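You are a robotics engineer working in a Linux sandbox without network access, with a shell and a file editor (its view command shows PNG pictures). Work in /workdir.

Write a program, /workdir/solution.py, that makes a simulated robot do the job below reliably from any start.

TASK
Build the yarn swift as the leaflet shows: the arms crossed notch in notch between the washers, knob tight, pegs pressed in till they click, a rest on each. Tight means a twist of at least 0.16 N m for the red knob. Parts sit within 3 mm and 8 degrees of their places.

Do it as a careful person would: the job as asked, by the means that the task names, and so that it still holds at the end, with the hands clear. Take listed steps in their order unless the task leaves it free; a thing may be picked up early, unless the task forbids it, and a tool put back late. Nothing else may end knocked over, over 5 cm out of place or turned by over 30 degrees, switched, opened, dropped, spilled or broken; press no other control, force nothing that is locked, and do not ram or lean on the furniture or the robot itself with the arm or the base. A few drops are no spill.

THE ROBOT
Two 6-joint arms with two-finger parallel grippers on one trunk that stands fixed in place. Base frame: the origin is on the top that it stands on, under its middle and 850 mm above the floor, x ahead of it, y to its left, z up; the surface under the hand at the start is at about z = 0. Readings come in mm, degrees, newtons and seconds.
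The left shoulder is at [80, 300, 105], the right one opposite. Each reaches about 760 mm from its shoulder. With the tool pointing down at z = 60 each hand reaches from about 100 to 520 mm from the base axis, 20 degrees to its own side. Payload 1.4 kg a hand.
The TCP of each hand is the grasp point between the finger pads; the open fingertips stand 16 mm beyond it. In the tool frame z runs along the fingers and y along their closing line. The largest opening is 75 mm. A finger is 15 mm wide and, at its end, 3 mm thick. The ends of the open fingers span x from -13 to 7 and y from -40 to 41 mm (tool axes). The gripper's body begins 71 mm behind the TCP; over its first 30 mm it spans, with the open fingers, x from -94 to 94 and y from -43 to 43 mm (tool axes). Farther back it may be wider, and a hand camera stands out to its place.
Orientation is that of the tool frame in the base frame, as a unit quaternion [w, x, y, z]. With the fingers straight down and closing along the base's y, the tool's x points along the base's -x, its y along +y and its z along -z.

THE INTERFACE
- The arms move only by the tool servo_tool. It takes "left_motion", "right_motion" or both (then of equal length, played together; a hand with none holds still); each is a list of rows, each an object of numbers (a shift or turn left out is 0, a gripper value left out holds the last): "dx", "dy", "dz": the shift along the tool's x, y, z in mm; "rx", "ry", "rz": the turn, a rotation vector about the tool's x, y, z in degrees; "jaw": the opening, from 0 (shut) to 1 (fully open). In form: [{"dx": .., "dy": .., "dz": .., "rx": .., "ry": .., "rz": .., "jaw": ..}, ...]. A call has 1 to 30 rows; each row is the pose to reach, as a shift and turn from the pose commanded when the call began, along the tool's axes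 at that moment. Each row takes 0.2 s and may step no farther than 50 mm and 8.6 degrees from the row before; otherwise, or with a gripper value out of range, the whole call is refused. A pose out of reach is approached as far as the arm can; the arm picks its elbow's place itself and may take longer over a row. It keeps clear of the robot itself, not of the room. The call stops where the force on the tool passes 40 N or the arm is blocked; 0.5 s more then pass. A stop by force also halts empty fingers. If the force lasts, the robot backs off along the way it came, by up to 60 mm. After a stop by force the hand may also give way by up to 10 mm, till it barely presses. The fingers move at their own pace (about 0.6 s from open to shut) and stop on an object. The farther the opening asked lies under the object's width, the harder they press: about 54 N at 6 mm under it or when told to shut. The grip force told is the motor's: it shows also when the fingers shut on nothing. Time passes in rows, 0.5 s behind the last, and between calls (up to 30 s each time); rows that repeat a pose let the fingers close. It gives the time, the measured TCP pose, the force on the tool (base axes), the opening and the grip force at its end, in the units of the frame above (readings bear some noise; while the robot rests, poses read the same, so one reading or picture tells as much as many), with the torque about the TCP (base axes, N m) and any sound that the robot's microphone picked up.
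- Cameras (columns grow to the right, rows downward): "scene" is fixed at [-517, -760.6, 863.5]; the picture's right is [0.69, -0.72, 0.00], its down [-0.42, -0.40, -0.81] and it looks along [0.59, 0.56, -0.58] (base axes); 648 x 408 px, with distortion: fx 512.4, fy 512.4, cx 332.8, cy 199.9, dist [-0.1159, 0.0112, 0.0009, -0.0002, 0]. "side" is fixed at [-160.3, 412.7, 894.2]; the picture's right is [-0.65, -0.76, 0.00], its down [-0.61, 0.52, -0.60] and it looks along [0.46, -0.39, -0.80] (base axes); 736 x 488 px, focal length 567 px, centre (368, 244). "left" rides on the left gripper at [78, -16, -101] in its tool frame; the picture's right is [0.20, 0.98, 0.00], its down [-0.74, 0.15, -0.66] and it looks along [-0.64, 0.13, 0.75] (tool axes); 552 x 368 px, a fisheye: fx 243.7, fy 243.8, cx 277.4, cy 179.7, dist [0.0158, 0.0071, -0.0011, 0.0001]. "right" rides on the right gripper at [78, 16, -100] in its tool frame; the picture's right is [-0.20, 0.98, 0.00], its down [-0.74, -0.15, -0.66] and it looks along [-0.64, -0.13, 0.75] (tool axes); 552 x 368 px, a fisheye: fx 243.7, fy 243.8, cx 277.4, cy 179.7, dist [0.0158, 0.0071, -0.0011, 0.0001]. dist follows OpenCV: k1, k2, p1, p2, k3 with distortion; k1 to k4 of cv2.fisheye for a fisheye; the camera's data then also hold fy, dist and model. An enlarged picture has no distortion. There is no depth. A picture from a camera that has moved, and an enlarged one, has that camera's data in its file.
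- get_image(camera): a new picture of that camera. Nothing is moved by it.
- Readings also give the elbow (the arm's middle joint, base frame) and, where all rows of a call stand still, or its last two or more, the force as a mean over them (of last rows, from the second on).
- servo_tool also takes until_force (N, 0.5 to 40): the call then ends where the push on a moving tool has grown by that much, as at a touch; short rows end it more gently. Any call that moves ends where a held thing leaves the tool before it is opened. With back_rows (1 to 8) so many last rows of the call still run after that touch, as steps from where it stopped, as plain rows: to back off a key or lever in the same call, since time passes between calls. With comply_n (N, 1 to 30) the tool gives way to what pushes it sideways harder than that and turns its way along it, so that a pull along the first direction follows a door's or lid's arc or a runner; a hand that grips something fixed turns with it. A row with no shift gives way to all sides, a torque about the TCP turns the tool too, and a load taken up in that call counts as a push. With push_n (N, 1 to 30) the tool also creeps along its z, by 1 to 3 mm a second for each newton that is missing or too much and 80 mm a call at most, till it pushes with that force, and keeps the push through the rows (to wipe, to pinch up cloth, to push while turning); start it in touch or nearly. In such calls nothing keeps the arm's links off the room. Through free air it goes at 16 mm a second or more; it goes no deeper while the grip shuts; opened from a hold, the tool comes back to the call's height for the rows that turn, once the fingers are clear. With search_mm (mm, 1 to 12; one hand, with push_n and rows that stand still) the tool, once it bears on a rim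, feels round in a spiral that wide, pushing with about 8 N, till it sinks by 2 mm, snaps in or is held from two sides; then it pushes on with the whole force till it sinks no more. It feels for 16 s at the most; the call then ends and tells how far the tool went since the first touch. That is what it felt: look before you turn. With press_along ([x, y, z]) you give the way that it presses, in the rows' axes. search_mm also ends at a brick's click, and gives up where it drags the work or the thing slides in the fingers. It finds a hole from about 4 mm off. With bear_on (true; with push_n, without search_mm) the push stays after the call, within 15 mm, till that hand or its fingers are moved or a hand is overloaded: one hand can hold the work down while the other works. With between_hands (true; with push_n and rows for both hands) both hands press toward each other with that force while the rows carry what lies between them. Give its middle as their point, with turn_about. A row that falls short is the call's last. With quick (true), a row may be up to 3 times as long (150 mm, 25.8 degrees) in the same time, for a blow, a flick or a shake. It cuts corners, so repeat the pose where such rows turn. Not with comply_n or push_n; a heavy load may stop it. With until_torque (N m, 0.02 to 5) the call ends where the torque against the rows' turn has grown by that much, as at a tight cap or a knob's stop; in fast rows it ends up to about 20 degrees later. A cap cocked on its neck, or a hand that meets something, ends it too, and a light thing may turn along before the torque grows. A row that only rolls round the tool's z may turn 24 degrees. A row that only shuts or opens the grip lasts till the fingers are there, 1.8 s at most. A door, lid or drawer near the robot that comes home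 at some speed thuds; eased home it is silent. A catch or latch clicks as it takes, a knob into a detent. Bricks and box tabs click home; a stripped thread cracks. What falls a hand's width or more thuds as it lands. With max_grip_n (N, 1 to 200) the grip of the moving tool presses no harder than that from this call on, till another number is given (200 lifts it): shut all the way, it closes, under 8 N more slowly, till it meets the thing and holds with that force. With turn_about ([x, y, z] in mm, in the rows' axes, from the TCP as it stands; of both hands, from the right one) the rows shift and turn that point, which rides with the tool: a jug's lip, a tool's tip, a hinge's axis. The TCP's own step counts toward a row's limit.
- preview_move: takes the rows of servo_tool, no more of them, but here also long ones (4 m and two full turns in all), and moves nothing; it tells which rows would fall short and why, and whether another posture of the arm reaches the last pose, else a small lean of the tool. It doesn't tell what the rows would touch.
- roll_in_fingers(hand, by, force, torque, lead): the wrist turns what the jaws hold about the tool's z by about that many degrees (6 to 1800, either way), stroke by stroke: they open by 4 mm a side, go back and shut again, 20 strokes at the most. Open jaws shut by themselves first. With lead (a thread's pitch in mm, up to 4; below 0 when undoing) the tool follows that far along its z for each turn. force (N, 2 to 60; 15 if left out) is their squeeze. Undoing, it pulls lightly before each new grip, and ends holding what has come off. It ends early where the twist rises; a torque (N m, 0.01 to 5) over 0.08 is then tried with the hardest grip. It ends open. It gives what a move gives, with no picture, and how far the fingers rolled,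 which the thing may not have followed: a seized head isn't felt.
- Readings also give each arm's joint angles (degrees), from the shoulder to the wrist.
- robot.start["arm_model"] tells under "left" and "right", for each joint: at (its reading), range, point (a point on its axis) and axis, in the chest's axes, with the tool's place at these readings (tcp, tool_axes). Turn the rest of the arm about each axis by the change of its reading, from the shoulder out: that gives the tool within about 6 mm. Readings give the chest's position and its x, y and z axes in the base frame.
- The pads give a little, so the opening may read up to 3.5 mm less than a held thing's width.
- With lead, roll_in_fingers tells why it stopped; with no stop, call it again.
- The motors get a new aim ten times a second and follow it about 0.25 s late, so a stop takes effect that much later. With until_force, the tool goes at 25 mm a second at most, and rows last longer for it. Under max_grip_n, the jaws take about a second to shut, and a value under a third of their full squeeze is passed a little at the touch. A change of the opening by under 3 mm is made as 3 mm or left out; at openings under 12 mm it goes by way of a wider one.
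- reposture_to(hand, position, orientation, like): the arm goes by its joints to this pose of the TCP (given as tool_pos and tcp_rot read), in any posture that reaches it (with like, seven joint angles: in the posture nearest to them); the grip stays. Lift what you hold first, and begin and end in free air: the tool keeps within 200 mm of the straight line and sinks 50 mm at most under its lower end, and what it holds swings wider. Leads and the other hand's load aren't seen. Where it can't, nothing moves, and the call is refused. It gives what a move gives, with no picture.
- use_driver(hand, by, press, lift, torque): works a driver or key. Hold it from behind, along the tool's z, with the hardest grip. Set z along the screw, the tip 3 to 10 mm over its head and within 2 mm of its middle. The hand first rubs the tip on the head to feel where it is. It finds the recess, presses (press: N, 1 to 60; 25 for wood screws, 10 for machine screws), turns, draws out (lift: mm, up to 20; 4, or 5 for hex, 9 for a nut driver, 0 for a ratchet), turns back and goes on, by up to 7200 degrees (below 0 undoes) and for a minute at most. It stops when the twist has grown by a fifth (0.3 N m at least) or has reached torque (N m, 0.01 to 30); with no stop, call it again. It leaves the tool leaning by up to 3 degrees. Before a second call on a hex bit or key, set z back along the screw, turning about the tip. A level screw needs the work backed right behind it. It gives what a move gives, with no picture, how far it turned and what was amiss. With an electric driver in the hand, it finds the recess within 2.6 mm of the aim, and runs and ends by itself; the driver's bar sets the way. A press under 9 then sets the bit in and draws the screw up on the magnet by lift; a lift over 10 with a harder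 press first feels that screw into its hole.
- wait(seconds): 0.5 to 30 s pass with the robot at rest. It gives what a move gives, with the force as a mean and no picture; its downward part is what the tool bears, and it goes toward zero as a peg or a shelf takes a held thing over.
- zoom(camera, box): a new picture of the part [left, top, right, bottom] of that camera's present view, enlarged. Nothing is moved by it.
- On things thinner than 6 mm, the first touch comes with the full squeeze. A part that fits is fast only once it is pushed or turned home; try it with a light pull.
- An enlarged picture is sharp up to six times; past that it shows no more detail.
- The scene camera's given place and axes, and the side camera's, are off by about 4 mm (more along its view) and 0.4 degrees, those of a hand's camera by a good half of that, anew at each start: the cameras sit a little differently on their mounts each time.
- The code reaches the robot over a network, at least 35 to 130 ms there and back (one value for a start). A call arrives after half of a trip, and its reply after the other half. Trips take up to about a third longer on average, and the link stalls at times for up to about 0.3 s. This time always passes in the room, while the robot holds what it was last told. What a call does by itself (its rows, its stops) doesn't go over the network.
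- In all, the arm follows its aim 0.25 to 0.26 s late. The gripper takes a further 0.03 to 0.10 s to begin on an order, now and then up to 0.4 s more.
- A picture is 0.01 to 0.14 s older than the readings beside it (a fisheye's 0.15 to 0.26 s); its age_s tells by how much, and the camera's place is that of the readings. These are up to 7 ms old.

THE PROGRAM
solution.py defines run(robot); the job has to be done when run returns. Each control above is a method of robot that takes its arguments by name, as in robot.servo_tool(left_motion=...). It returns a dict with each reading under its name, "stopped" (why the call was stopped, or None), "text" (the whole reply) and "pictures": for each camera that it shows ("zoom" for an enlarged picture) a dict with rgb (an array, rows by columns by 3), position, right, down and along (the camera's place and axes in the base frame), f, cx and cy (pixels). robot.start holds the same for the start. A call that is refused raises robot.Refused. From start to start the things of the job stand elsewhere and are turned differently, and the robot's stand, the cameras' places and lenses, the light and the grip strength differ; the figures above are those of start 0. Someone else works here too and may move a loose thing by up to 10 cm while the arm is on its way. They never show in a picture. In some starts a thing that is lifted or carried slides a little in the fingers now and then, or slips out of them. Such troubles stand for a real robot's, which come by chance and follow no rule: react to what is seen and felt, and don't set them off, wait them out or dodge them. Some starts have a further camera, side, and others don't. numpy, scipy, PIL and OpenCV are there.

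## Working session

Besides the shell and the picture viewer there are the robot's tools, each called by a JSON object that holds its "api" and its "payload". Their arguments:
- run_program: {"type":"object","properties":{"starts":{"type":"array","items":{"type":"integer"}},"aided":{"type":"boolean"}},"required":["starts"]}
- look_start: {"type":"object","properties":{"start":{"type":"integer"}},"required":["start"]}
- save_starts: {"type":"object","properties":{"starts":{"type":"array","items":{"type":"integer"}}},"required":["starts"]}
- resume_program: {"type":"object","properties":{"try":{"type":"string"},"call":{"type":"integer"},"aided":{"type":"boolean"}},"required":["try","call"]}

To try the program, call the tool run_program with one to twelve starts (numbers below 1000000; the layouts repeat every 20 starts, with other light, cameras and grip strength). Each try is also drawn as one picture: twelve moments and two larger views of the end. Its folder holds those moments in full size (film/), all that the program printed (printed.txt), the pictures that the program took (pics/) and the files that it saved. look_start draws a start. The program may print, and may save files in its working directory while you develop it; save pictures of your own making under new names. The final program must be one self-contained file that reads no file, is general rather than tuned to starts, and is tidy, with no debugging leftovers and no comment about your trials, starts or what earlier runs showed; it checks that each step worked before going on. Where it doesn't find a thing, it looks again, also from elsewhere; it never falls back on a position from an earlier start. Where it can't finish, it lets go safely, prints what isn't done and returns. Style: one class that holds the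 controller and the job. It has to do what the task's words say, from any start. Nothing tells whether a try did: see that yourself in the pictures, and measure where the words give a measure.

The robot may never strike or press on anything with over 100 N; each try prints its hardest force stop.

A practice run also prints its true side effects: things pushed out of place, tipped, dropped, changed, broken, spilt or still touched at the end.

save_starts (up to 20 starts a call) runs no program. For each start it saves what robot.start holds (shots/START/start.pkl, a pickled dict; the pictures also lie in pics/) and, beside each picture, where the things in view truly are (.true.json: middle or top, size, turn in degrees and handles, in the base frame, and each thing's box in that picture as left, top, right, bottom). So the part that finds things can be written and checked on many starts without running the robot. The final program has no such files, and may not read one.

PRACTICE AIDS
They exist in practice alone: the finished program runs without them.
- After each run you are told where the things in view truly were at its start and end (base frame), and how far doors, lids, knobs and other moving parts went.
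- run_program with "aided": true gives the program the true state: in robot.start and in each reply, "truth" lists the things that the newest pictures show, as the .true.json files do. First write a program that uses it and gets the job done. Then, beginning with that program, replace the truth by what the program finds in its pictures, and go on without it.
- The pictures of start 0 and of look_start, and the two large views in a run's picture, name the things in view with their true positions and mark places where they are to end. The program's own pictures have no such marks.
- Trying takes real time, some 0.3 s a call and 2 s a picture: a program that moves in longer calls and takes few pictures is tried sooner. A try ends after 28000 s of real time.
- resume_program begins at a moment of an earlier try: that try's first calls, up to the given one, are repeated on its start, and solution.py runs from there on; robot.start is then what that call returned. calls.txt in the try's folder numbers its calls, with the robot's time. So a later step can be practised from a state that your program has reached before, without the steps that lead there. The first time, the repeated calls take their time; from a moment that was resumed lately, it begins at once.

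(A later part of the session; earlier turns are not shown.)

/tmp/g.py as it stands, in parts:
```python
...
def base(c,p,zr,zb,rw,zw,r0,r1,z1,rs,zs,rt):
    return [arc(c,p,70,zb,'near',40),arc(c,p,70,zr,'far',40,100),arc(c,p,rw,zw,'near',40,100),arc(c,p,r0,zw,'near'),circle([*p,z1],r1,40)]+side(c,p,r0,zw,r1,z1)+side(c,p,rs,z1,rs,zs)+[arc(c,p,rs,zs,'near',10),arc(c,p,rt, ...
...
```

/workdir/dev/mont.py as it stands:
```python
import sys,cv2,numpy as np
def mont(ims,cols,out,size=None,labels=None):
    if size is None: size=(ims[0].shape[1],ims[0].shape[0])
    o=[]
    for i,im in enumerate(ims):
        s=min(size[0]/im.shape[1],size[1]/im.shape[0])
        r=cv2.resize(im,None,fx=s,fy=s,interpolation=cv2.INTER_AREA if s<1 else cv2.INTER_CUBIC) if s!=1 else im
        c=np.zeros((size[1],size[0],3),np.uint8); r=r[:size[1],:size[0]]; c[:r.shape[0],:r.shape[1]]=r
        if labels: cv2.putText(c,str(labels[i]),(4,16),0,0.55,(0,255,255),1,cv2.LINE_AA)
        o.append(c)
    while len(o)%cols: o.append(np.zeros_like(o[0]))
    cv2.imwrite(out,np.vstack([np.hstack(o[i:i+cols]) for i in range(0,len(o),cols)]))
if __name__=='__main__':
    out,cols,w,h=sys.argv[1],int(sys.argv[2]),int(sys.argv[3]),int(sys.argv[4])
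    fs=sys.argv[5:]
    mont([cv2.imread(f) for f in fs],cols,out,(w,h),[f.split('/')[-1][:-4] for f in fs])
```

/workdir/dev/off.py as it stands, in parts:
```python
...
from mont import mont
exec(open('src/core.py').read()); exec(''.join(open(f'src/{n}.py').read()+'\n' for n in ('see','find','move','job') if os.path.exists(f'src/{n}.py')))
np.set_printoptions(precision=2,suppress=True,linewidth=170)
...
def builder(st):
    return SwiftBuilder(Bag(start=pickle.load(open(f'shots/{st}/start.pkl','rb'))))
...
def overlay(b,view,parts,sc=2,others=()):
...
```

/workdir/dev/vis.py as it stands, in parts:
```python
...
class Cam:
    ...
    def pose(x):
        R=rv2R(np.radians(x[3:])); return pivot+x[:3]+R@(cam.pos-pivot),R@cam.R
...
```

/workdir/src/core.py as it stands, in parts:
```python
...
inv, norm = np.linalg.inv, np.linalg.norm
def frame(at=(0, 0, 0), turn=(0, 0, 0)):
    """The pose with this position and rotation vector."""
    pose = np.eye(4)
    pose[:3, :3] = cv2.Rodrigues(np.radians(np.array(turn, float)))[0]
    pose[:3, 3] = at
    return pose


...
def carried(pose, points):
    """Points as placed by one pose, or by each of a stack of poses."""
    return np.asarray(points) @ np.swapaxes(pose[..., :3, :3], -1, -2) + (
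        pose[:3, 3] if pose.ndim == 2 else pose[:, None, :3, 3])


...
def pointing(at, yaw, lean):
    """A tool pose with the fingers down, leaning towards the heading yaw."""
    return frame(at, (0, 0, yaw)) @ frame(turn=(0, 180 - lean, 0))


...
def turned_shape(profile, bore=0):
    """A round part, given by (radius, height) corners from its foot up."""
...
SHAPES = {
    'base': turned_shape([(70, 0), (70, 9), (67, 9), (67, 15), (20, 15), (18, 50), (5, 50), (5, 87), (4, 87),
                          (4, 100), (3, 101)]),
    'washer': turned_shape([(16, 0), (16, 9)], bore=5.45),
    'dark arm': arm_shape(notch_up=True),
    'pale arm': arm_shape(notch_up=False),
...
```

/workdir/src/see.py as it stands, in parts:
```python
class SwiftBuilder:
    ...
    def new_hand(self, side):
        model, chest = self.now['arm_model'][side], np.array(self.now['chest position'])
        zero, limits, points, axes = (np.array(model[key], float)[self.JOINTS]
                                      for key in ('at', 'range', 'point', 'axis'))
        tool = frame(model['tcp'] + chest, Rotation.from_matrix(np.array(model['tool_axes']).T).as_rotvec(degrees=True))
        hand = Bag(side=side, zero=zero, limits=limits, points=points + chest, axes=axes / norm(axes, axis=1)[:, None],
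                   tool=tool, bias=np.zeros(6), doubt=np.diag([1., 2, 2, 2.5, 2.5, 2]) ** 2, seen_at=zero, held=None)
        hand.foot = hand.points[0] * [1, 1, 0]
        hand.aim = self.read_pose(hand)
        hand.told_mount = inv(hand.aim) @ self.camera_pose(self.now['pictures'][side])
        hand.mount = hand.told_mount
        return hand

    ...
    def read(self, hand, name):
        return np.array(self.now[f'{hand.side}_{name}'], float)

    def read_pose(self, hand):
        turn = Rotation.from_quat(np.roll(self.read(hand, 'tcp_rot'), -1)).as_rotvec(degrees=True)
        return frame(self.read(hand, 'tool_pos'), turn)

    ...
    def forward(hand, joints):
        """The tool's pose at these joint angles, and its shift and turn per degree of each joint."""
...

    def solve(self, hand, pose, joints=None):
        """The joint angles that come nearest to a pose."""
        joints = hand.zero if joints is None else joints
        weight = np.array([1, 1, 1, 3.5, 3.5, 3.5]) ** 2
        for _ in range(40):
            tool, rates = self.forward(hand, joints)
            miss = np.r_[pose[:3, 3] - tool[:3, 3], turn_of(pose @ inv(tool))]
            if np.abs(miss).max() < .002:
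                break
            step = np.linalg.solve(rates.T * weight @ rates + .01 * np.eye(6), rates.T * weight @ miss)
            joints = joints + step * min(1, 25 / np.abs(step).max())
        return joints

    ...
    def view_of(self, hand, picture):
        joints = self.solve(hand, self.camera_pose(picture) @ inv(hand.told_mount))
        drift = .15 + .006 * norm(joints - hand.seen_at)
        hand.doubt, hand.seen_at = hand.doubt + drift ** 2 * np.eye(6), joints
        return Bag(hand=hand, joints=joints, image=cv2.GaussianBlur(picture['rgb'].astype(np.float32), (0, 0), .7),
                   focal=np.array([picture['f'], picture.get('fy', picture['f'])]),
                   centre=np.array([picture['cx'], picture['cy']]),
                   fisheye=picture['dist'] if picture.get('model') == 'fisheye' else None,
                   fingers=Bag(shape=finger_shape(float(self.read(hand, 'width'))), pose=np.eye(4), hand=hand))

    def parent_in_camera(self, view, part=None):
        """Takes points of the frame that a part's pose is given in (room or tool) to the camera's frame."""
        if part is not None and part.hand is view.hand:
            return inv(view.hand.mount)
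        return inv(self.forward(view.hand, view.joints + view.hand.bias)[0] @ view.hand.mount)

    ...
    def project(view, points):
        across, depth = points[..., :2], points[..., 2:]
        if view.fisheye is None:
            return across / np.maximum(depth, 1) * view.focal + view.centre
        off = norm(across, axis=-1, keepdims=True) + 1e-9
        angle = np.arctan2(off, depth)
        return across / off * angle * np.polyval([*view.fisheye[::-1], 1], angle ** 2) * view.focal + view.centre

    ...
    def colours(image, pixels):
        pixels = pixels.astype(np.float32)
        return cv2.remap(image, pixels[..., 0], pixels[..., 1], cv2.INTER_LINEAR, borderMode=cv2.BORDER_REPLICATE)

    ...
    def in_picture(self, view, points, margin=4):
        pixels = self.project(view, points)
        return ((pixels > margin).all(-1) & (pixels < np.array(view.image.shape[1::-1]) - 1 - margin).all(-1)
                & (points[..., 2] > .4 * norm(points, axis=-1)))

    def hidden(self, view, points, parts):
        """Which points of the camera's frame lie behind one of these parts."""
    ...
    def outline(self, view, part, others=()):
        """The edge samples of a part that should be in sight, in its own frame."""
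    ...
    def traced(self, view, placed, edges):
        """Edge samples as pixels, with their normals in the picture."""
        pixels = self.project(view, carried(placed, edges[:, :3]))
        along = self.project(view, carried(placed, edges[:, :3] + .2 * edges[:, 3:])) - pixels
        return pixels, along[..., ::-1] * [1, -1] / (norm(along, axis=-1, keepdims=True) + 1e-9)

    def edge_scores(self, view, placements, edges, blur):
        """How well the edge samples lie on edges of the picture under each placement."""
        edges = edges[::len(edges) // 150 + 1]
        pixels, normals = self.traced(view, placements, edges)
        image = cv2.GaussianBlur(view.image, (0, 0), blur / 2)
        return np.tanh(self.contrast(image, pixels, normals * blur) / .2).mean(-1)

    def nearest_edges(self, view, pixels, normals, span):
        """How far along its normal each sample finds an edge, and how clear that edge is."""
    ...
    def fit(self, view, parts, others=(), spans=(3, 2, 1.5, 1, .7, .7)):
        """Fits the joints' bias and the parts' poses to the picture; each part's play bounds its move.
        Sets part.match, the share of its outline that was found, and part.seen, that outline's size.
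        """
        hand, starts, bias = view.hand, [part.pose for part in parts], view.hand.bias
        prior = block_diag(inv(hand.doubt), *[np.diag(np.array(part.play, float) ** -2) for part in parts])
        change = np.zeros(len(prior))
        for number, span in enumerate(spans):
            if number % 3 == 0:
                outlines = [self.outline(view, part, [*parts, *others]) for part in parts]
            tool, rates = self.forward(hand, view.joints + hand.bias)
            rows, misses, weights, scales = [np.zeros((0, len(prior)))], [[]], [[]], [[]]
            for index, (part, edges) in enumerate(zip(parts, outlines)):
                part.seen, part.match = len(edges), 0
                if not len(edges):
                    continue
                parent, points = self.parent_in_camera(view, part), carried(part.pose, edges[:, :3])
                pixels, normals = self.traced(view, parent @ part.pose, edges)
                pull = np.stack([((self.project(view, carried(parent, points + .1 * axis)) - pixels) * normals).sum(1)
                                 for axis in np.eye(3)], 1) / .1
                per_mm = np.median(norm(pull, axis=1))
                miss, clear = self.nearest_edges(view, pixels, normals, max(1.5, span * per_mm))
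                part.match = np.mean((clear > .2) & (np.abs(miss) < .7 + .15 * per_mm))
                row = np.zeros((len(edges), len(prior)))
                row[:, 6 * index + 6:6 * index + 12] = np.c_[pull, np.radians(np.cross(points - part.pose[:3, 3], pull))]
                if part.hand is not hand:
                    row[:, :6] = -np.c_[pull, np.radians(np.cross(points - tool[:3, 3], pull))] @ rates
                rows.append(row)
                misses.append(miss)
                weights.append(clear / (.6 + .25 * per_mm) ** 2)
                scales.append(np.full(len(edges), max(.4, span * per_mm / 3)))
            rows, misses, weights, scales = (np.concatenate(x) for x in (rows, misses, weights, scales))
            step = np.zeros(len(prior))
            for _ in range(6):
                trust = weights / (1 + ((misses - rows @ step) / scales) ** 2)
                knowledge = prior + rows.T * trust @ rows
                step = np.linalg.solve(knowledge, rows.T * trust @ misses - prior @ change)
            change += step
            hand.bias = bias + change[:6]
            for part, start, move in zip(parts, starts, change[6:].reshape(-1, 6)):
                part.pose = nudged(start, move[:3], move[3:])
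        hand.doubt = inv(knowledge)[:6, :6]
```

View /tmp/v/a.png

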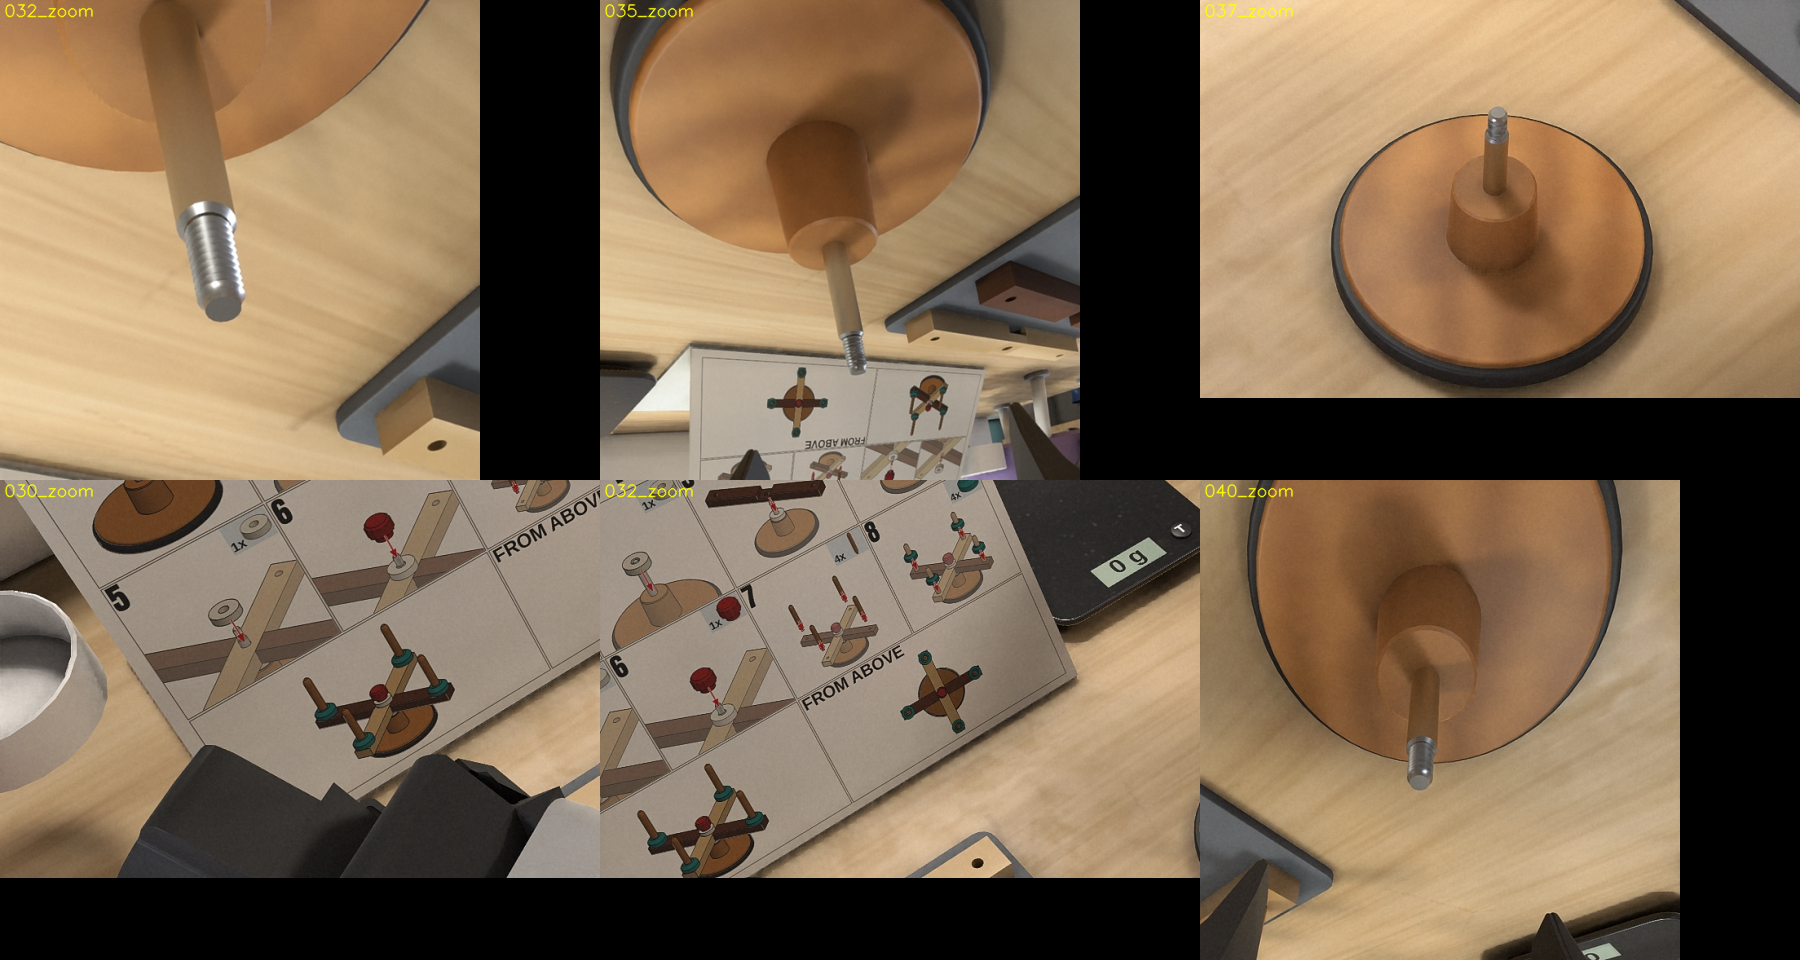

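```bash
cd /workdir; python3 - <<'EOF'
import re
s=open('src/see.py').read()
s=s.replace("""tool=tool, bias=np.zeros(6), doubt=np.diag([1., 2, 2, 2.5, 2.5, 2]) ** 2, seen_at=zero, held=None)
""","""tool=tool, bias=np.zeros(9), seen_at=zero, held=None)
        causes = block_diag(np.diag([.5, .7, .8, 2.5, 2, 2.5]), 2 * np.eye(3))
        causes[6:, :6] = -self.forward(hand, zero)[1][:3] @ causes[:6, :6]
        hand.doubt = causes @ causes.T
""")
s=s.replace("""    def solve(self""","""    def true_tool(self, hand, joints):
        \"\"\"Like forward, but with the bias: six joint offsets and a shift of the whole arm.\"\"\"
        tool, rates = self.forward(hand, joints + hand.bias[:6])
        return frame(hand.bias[6:]) @ tool, np.hstack([rates, np.eye(6, 3)])

    def solve(self""")
s=s.replace("""drift = .15 + .006 * norm(joints - hand.seen_at)
        hand.doubt, hand.seen_at = hand.doubt + drift ** 2 * np.eye(6), joints""","""drift = .1 + .003 * min(norm(joints - hand.seen_at), 80)
        hand.doubt, hand.seen_at = hand.doubt + drift ** 2 * np.eye(9), joints""")
s=s.replace("self.forward(view.hand, view.joints + view.hand.bias)[0]","self.true_tool(view.hand, view.joints)[0]")
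s=s.replace("self.forward(hand, view.joints + hand.bias)","self.true_tool(hand, view.joints)")
s=s.replace("6 * index + 6:6 * index + 12","6 * index + 9:6 * index + 15").replace("row[:, :6] = -","row[:, :9] = -").replace("change[:6]","change[:9]").replace("change[6:]","change[9:]").replace("inv(knowledge)[:6, :6]","inv(knowledge)[:9, :9]")
s=s.replace("""        return ((pixels > margin).all(-1) & (pixels < np.array(view.image.shape[1::-1]) - 1 - margin).all(-1)
                & (points[..., 2] > .4 * norm(points, axis=-1)))""","""        return ((pixels > margin).all(-1) & (pixels < np.array(view.image.shape[1::-1]) - 1 - margin).all(-1)
                & (points[..., 2] > .48 * norm(points, axis=-1)))""")
open('src/see.py','w').write(s)
EOF
cat >> dev/off.py <<'EOF'
def loadpic(path):
    p=json.load(open(path[:-4]+'.json')); p['rgb']=cv2.imread(path)[...,::-1].copy()
    return p
def refine(items,name,prof,fixed={},rounds=6,bore=0,spans=(2,1.5,1,.7,.5,.5),sig=.7):
    """items: (builder,view,part,bias,mount) ; regress profile corners"""
    prof=np.array(prof,float); p0=prof.copy()
    for it in range(rounds):
        sh=turned_shape([tuple(x) for x in prof],bore); A=[[] for _ in prof]
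        for b,v,p,bias,mount in items:
            h=v.hand; h.bias=bias; h.mount=mount; h.doubt=np.eye(9)*1e-6; p.shape=sh; b.fit(v,[p],spans=spans if it==0 else spans[-3:])
            e=b.outline(v,p); pl=b.parent_in_camera(v,p)@p.pose; u,n=b.traced(v,pl,e); r=np.hypot(e[:,0],e[:,1])
            dr=((b.project(v,carried(pl,e[:,:3]+.1*np.c_[e[:,:2]/r[:,None],0*r]))-u)*n).sum(1)*10; dz=((b.project(v,carried(pl,e[:,:3]+[0,0,.1]))-u)*n).sum(1)*10
            s=np.median(np.hypot(dr,dz)); m,c=b.nearest_edges(v,u,n,max(1.5,s*(1.2 if it<3 else .7)))
            for i,(ri,zi) in enumerate(prof):
                k=(np.abs(r-ri)<1e-6)&(np.abs(e[:,2]-zi)<1e-6); A[i].append(np.c_[dr[k]/s,dz[k]/s,m[k]/s,c[k]*min(s,3)**2,c[k]>.2])
        out=[]
        for i in range(len(prof)):
            a=np.vstack(A[i]); x=np.zeros(2)
            if len(a)<5: out.append('-'); continue
            for _ in range(8):
                w=a[:,3]/(1+((a[:,2]-a[:,:2]@x)/.25)**2); x=np.linalg.solve(a[:,:2].T*w@a[:,:2]+np.eye(2)*5/sig**2,a[:,:2].T*w@a[:,2]-(prof[i]-p0[i])*5/sig**2)
            prof[i]+=x; out.append('%d/%.2f/%.2f'%(len(a),a[:,4].mean(),np.median(np.abs(a[:,2]-a[:,:2]@x)[a[:,4]>0]) if a[:,4].any() else -1))
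        for (i,j),val in fixed.items(): prof[i,j]=val
        prof[:,1]=np.maximum.accumulate(prof[:,1])
    print(name,[tuple(float(y) for y in np.round(x,2)) for x in prof],out,'match',np.mean([it[2].match for it in items]).round(2))
    return prof
EOF
cat > /tmp/v/t4.py <<'EOF'
exec(open('/workdir/dev/off.py').read())
D=pickle.load(open('/tmp/v/truefit.pkl','rb')); items=[]
for st in range(10):
    b=builder(st); d=pickle.load(open(f'runs/021_start{st}/log.pkl','rb'))
    for e in d['L']:
        if e['tag'] in('S','S2'):
            f=[x for x in D if (x['st'],x['h'],x['tag'])==(st,e['h'],e['tag'])][0]
            P=[p for n,p in f['poses'] if n=='base']
            if not P or f['match']<.6: continue
            b.now=e['read']; v=b.view_of(getattr(b,e['h']),e['pic'])
            items.append((b,v,Bag(shape=SHAPES['base'],pose=P[0],hand=None,play=(3,3,3,1,1,1)),np.r_[f['bias'],0,0,0],f['mount']))
b=builder(0); Z=[]
for fn,h in(('runs/004_start0/pics/035_zoom.png','right'),('runs/003_start0/pics/040_zoom.png','right'),('runs/004_start0/pics/032_zoom.png','right')):
    pic=loadpic(fn); f=[x for x in D if (x['st'],x['h'],x['tag'])==(0,h,'S')][0]; H=getattr(b,h); H.bias=np.r_[f['bias'],0,0,0]; H.mount=f['mount']; v=b.view_of(H,pic)
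    p=Bag(shape=SHAPES['base'],pose=frame((285,-20,0)),hand=None,play=(5,5,5,2,2,2))
    C=np.array([frame((285+x,-20+y,z)) for x,y,z in product(range(-8,9),range(-8,9),range(-6,7,2))]); p.pose=C[b.edge_scores(v,b.parent_in_camera(v)@C,b.outline(v,p),3).argmax()]
    Z+=[(b,v,p,H.bias,H.mount)]*3
pr=refine(items+Z,'base',[(69,1),(70,8),(67,11),(65.5,15),(20,15),(18.5,49),(17,50),(5,50),(5,86),(4,87.5),(4,99.5),(2.7,101)],{(11,1):101,(7,1):50,(7,0):5,(8,0):5},rounds=7,sig=1.5)
print([np.round(z[2].pose[:3,3]) for z in Z[::3]])
ims=[]
for b,v,p,bias,m in Z[::3]+items[:1]: v.hand.bias=bias; v.hand.mount=m; ims.append(overlay(b,v,[p],2 if v.fisheye is None else 5))
ims[-1]=ims[-1][:1104,800:1904]
mont(ims,2,'/tmp/v/a.png',(800,800))
EOF
python3 /tmp/v/t4.py
```

```text
base [(70.22, 1.37), (70.4, 8.85), (66.39, 10.94), (66.14, 13.99), (20.04, 14.71), (18.13, 48.96), (17.12, 49.99), (5.0, 50.0), (5.0, 85.96), (4.07, 87.7), (3.98, 99.0), (3.03, 101.0)] ['1338/1.00/0.13', '4772/0.97/0.23', '2109/1.00/0.33', '5599/0.99/0.32', '2024/0.93/0.18', '3419/0.87/0.38', '3222/0.86/0.56', '626/0.99/0.16', '770/0.99/0.23', '630/0.91/0.58', '794/0.95/0.37', '1045/0.96/0.19'] match 0.78
[array([286., -16.,  -2.]), array([290.,  -3.,   5.]), array([284., -15.,  -1.])]
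```

View /tmp/v/a.png

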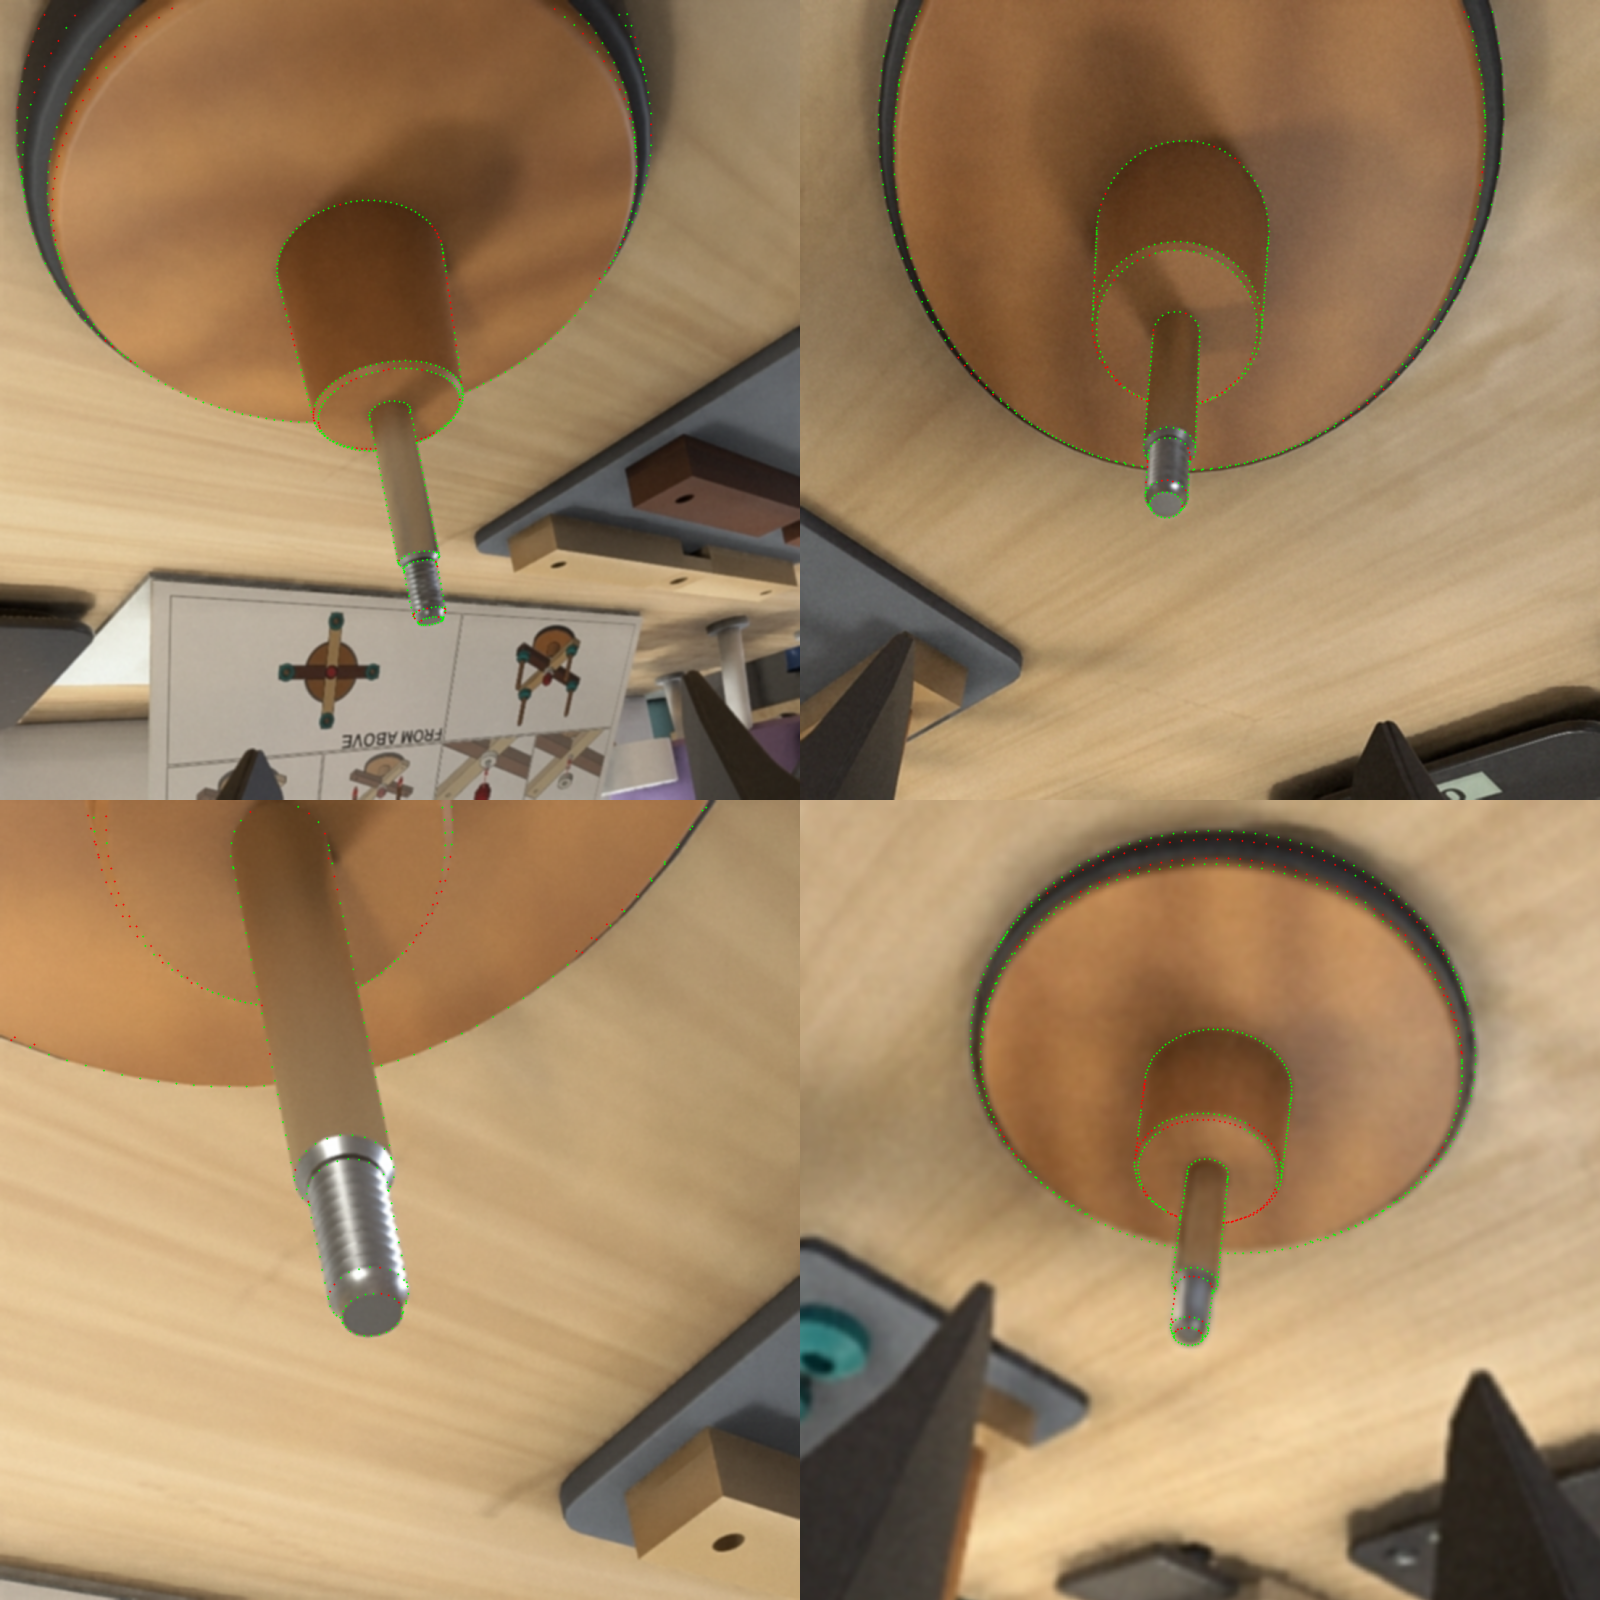

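```bash
cd /workdir; python3 - <<'EOF'
s=open('src/core.py').read()
a=s.index("    'base': turned"); b=s.index("    'washer'")
s=s[:a]+"""    'base': turned_shape([(70, 1), (70.2, 8.5), (66.3, 11), (66, 14), (20, 15), (18, 49), (17, 50), (5, 50),
                          (5, 86), (4, 87.5), (4, 99), (3, 101)]),
"""+s[b:]
open('src/core.py','w').write(s)
EOF
cat > /tmp/v/t5.py <<'EOF'
exec(open('/workdir/dev/off.py').read())
D=pickle.load(open('/tmp/v/truefit.pkl','rb')); S={}
ring=lambda r,z,n=8:[(r*np.cos(a),r*np.sin(a),z) for a in np.arange(n)*2*np.pi/n]
BODY={'washer':ring(11,9),'knob':ring(7,14),'rest':ring(14,12),'base':ring(48,15,12),'dark arm':[(x,0,18) for x in(-95,-70,-45,-25,25,45,70,95)],'pale arm':[(x,0,18) for x in(-95,-70,-45,-25,25,45,70,95)],'peg':[(0,0,z) for z in range(20,95,10)]}
def feat(c): c=np.log(c+8); return np.stack([c[...,0]-c[...,1],c[...,2]-c[...,1],c.mean(-1)],-1)
for st in range(10):
    b=builder(st); d=pickle.load(open(f'runs/021_start{st}/log.pkl','rb'))
    for e in d['L']:
        f=[x for x in D if (x['st'],x['h'],x['tag'])==(st,e['h'],e['tag'])][0]
        if f['match']<.55: continue
        h=getattr(b,e['h']); b.now=e['read']; h.bias=np.r_[f['bias'],0,0,0]; h.mount=f['mount']; v=b.view_of(h,e['pic']); W=b.parent_in_camera(v)
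        G=carried(W,np.array([(x,y,0) for x in range(120,500,8) for y in range(-480,480,8)],float)); G=G[b.in_picture(v,G)]; G=G[~b.hidden(v,G,[v.fingers])]
        F=feat(b.colours(v.image,b.project(v,G)[None])[0]); k=(F[:,0]>.1)&(F[:,0]<.4)&(F[:,2]>np.percentile(F[:,2],50))
        tab=np.median(F[k],0); S.setdefault('table',[]).append(tab)
        if e['tag']=='A': print(st,e['h'],tab,k.mean().round(2),np.percentile(F[k],[10,90],axis=0).ravel()-np.r_[tab,tab])
        for n,P in f['poses']:
            X=carried(W@P,BODY[n]); k=b.in_picture(v,X)&~b.hidden(v,X,[v.fingers])
            if k.sum()<4: continue
            S.setdefault(n,[]).append(np.median(feat(b.colours(v.image,b.project(v,X[k])[None])[0]),0)-tab)
            if 'arm' in n:
                X=carried(W@P,[(x,0,18.) for x in(-112,112)]); k=b.in_picture(v,X)&~b.hidden(v,X,[v.fingers])
                if k.any(): S.setdefault(n+' hole',[]).extend(feat(b.colours(v.image,b.project(v,X[k])[None])[0])-tab)
for n,L in S.items(): print(n.ljust(14),len(L),np.percentile(L,[2,50,98],axis=0).T.round(2).tolist())
EOF
python3 /tmp/v/t5.py; python3 dev/mont.py /tmp/v/a.png 5 360 240 $(for i in $(seq 0 19); do ls shots/$i/pics/*left.png; done)
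```

```text
0 left [ 0.15 -0.27  5.13] 0.49 [-0.02 -0.03 -0.11  0.02  0.03  0.12]
0 right [ 0.15 -0.26  5.16] 0.49 [-0.02 -0.03 -0.08  0.02  0.03  0.11]
1 left [ 0.17 -0.28  5.19] 0.49 [-0.01 -0.03 -0.09  0.02  0.03  0.1 ]
1 right [ 0.16 -0.28  5.11] 0.5 [-0.02 -0.03 -0.08  0.02  0.03  0.11]
2 left [ 0.18 -0.29  5.  ] 0.49 [-0.01 -0.03 -0.12  0.01  0.03  0.13]
2 right [ 0.17 -0.3   5.09] 0.5 [-0.01 -0.03 -0.08  0.02  0.04  0.11]
3 left [ 0.17 -0.29  5.24] 0.49 [-0.01 -0.03 -0.08  0.01  0.03  0.1 ]
3 right [ 0.19 -0.32  5.15] 0.5 [-0.02 -0.03 -0.09  0.02  0.04  0.15]
4 left [ 0.17 -0.26  5.2 ] 0.49 [-0.02 -0.03 -0.09  0.01  0.03  0.15]
4 right [ 0.17 -0.24  5.3 ] 0.47 [-0.02 -0.03 -0.11  0.02  0.03  0.09]
5 left [ 0.15 -0.28  5.21] 0.49 [-0.01 -0.03 -0.13  0.01  0.03  0.11]
5 right [ 0.14 -0.28  5.02] 0.5 [-0.02 -0.04 -0.09  0.02  0.04  0.12]
6 left [ 0.18 -0.26  5.24] 0.49 [-0.02 -0.03 -0.11  0.02  0.03  0.09]
6 right [ 0.16 -0.25  5.02] 0.5 [-0.02 -0.03 -0.09  0.02  0.03  0.11]
7 left [ 0.21 -0.31  5.23] 0.48 [-0.02 -0.03 -0.11  0.02  0.03  0.11]
7 right [ 0.2  -0.3   5.03] 0.5 [-0.02 -0.04 -0.08  0.02  0.04  0.11]
8 left [ 0.15 -0.25  5.32] 0.46 [-0.04 -0.02 -0.09  0.03  0.03  0.05]
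8 right [ 0.17 -0.29  5.31] 0.39 [-0.05 -0.03 -0.07  0.03  0.03  0.09]
9 left [ 0.16 -0.29  5.27] 0.3 [-0.05 -0.03 -0.07  0.03  0.03  0.07]
9 right [ 0.17 -0.32  5.28] 0.39 [-0.05 -0.03 -0.07  0.04  0.04  0.06]
table          118 [[0.14, 0.17, 0.21], [-0.32, -0.28, -0.24], [4.99, 5.18, 5.35]]
dark arm       40 [[0.1, 0.16, 0.21], [0.01, 0.05, 0.11], [-0.82, -0.62, -0.47]]
dark arm hole  62 [[0.2, 0.38, 0.6], [-0.24, -0.1, 0.15], [-2.73, -2.14, -1.09]]
washer         65 [[-0.17, -0.14, -0.12], [0.2, 0.22, 0.25], [0.05, 0.26, 0.38]]
pale arm       40 [[-0.1, -0.02, 0.01], [-0.03, -0.01, 0.04], [0.03, 0.12, 0.21]]
pale arm hole  57 [[0.02, 0.11, 0.24], [-0.46, -0.26, -0.06], [-1.62, -0.94, -0.16]]
knob           42 [[0.46, 0.74, 0.92], [0.19, 0.23, 0.27], [-0.77, -0.62, -0.36]]
base           84 [[0.16, 0.18, 0.23], [-0.23, -0.18, -0.14], [-0.47, -0.39, -0.27]]
rest           158 [[-1.0, -0.9, -0.72], [0.22, 0.24, 0.26], [-0.67, -0.51, -0.38]]
peg            143 [[0.19, 0.26, 0.34], [-0.35, -0.3, -0.21], [-0.98, -0.71, -0.18]]
```

View /tmp/v/a.png

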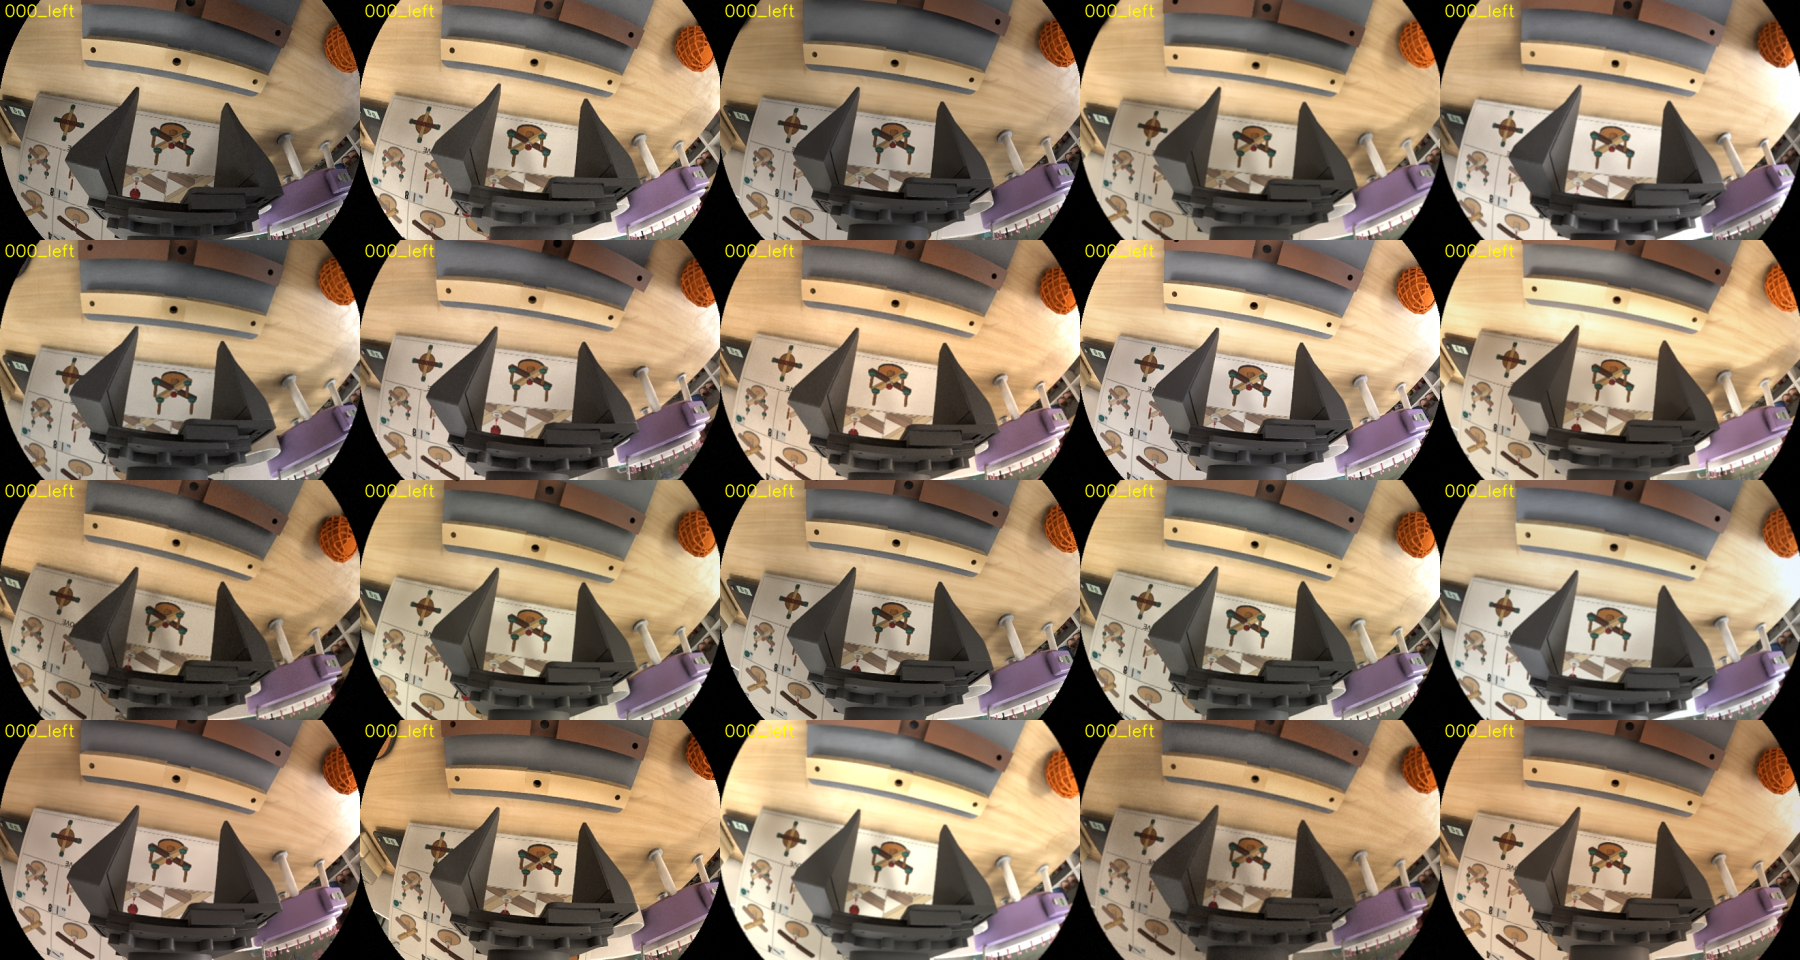

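```bash
cd /workdir
cat > /tmp/v/t6.py <<'EOF'
exec(open('/workdir/dev/off.py').read())
seq={'left':[((380,300,170),0,12,None),((230,300,168),0,0,'A'),((215,140,168),-48,0,'B'),((268,10,150),-55,20,'S'),((280,-30,150),-100,25,'S2'),((260,200,150),-60,20,None),((245,275,70),-60,20,'W'),((355,240,90),-90,25,'D')],
'right':[((380,-300,170),0,12,None),((230,-300,168),0,0,'A'),((215,-140,168),48,0,'B'),((280,-26,145),51,5,'S'),((215,-107,180),51,20,'S2'),((320,-290,165),0,20,'P'),((240,-290,165),0,20,None),((250,-290,80),0,20,'R')]}
R={}
for st in range(10):
    b=builder(st); d=pickle.load(open(f'runs/021_start{st}/log.pkl','rb'))
    for h in seq:
        H=getattr(b,h)
        for (p0,y0,t0,_),(p,y,t,tag) in zip(seq[h],seq[h][1:]):
            if not tag: continue
            q=b.solve(H,pointing(p,y,t)); qb=b.solve(H,pointing(np.array(p)*.9+np.array(p0)*.1,.9*y+.1*y0,.9*t+.1*t0))
            b.now=[e for e in d['L'] if e['h']==h and e['tag']==tag][0]['read']
            R.setdefault((h,tag),[]).append((b.solve(H,b.read_pose(H))-q,(q-qb)))
for k,L in R.items(): print(k,'last step',L[0][1],'\n     mean',np.mean([l[0] for l in L],0),'sd',np.std([l[0] for l in L],0))
for h in seq:
  for st in range(10):
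    E=np.array([L[st][0] for k,L in R.items() if k[0]==h]); V=np.array([L[st][1] for k,L in R.items() if k[0]==h]); w=np.abs(V)>.25
    print(h,st,(-E*np.sign(V)*w).sum(0)/np.maximum(w.sum(0),1))
EOF
python3 /tmp/v/t6.py
```

```text
('left', 'A') last step [-0.   -2.17  1.98  1.38  0.   -0.  ] 
     mean [ 0.22  0.66 -0.65 -0.6  -0.43  0.41] sd [0.21 0.14 0.2  0.15 0.09 0.22]
('left', 'B') last step [ 3.54  2.18 -2.11 -0.07  0.   -1.26] 
     mean [-0.42 -0.74  1.14  0.07 -0.63  0.53] sd [0.24 0.29 0.4  0.15 0.15 0.21]
('left', 'S') last step [ 0.53  1.09 -0.57 -2.52 -0.08 -0.15] 
     mean [-0.47 -0.77  1.18  0.79 -0.35 -0.17] sd [0.13 0.28 0.41 0.32 0.26 0.28]
('left', 'S2') last step [-0.19  1.36 -1.83  1.45 -1.8  -4.55] 
     mean [ 0.39 -1.14  1.37 -0.94  0.75  0.81] sd [0.11 0.22 0.3  0.24 0.14 0.14]
('left', 'W') last step [-2.36 -0.09  1.84 -1.07 -0.48 -2.4 ] 
     mean [ 0.37  0.65 -0.7   0.64  0.69  0.58] sd [0.39 0.19 0.21 0.34 0.1  0.42]
('left', 'D') last step [ 0.15  3.01 -3.63  1.84 -0.66 -3.1 ] 
     mean [-0.38 -0.81  1.27 -0.92  0.79  0.84] sd [0.2  0.23 0.34 0.34 0.14 0.28]
('right', 'A') last step [ 0.   -2.17  1.98  1.38 -0.    0.  ] 
     mean [ 0.22  0.74 -0.79 -0.66 -0.42  0.41] sd [0.24 0.35 0.32 0.25 0.09 0.22]
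('right', 'B') last step [ 3.53  2.18 -2.12 -0.06  0.   -1.27] 
     mean [-0.31 -0.72  1.13  0.33 -0.63  0.59] sd [0.12 0.22 0.34 0.22 0.16 0.18]
('right', 'S') last step [ 0.35  2.63 -3.21  0.08  0.01  0.05] 
     mean [-0.35 -0.93  1.03  0.33 -0.54 -0.41] sd [0.21 0.24 0.38 0.25 0.06 0.2 ]
('right', 'S2') last step [ 0.01 -3.42  2.13 -0.21  0.01  0.  ] 
     mean [-0.44  0.6  -0.93  0.94 -0.66 -0.54] sd [0.3  0.3  0.49 0.37 0.17 0.34]
('right', 'P') last step [-4.22  1.89 -1.14 -0.74  0.3   0.83] 
     mean [ 0.21 -0.48  1.12  0.78 -0.11 -0.65] sd [0.21 0.18 0.26 0.21 0.24 0.17]
('right', 'R') last step [-0.02  0.37  1.74 -2.11 -0.01 -0.02] 
     mean [-0.22 -0.23 -0.78  0.94 -0.37 -0.34] sd [0.29 0.22 0.28 0.31 0.22 0.28]
left 0 [0.76 0.78 1.04 0.84 0.73 0.8 ]
left 1 [0.1  1.05 1.29 0.74 0.73 0.66]
left 2 [0.17 0.84 1.   0.82 0.67 0.43]
left 3 [0.44 0.58 0.9  0.87 0.73 0.76]
left 4 [0.52 0.84 0.92 0.91 0.65 0.59]
left 5 [0.38 0.76 0.97 0.69 0.88 0.67]
left 6 [0.74 0.78 1.13 0.7  0.66 0.87]
left 7 [0.43 0.91 1.02 0.66 0.82 0.87]
left 8 [0.22 1.   1.31 0.81 0.7  0.63]
left 9 [0.46 0.71 0.92 0.73 0.83 0.6 ]
right 0 [ 0.28  0.56  0.7   0.54 -0.07  0.44]
right 1 [0.42 0.75 0.98 0.87 0.36 0.72]
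right 2 [0.28 0.71 1.2  0.82 0.42 0.57]
right 3 [0.36 0.43 0.86 0.65 0.32 0.53]
right 4 [ 0.18  0.59  1.14  0.73 -0.3   0.4 ]
right 5 [ 0.4   0.66  0.82  1.05 -0.25  0.48]
right 6 [0.44 0.56 0.98 0.93 0.08 0.9 ]
right 7 [0.07 0.6  1.02 0.63 0.22 0.8 ]
right 8 [0.35 0.6  0.91 0.72 0.26 0.66]
right 9 [0.11 0.7  1.02 1.   0.05 0.67]
```

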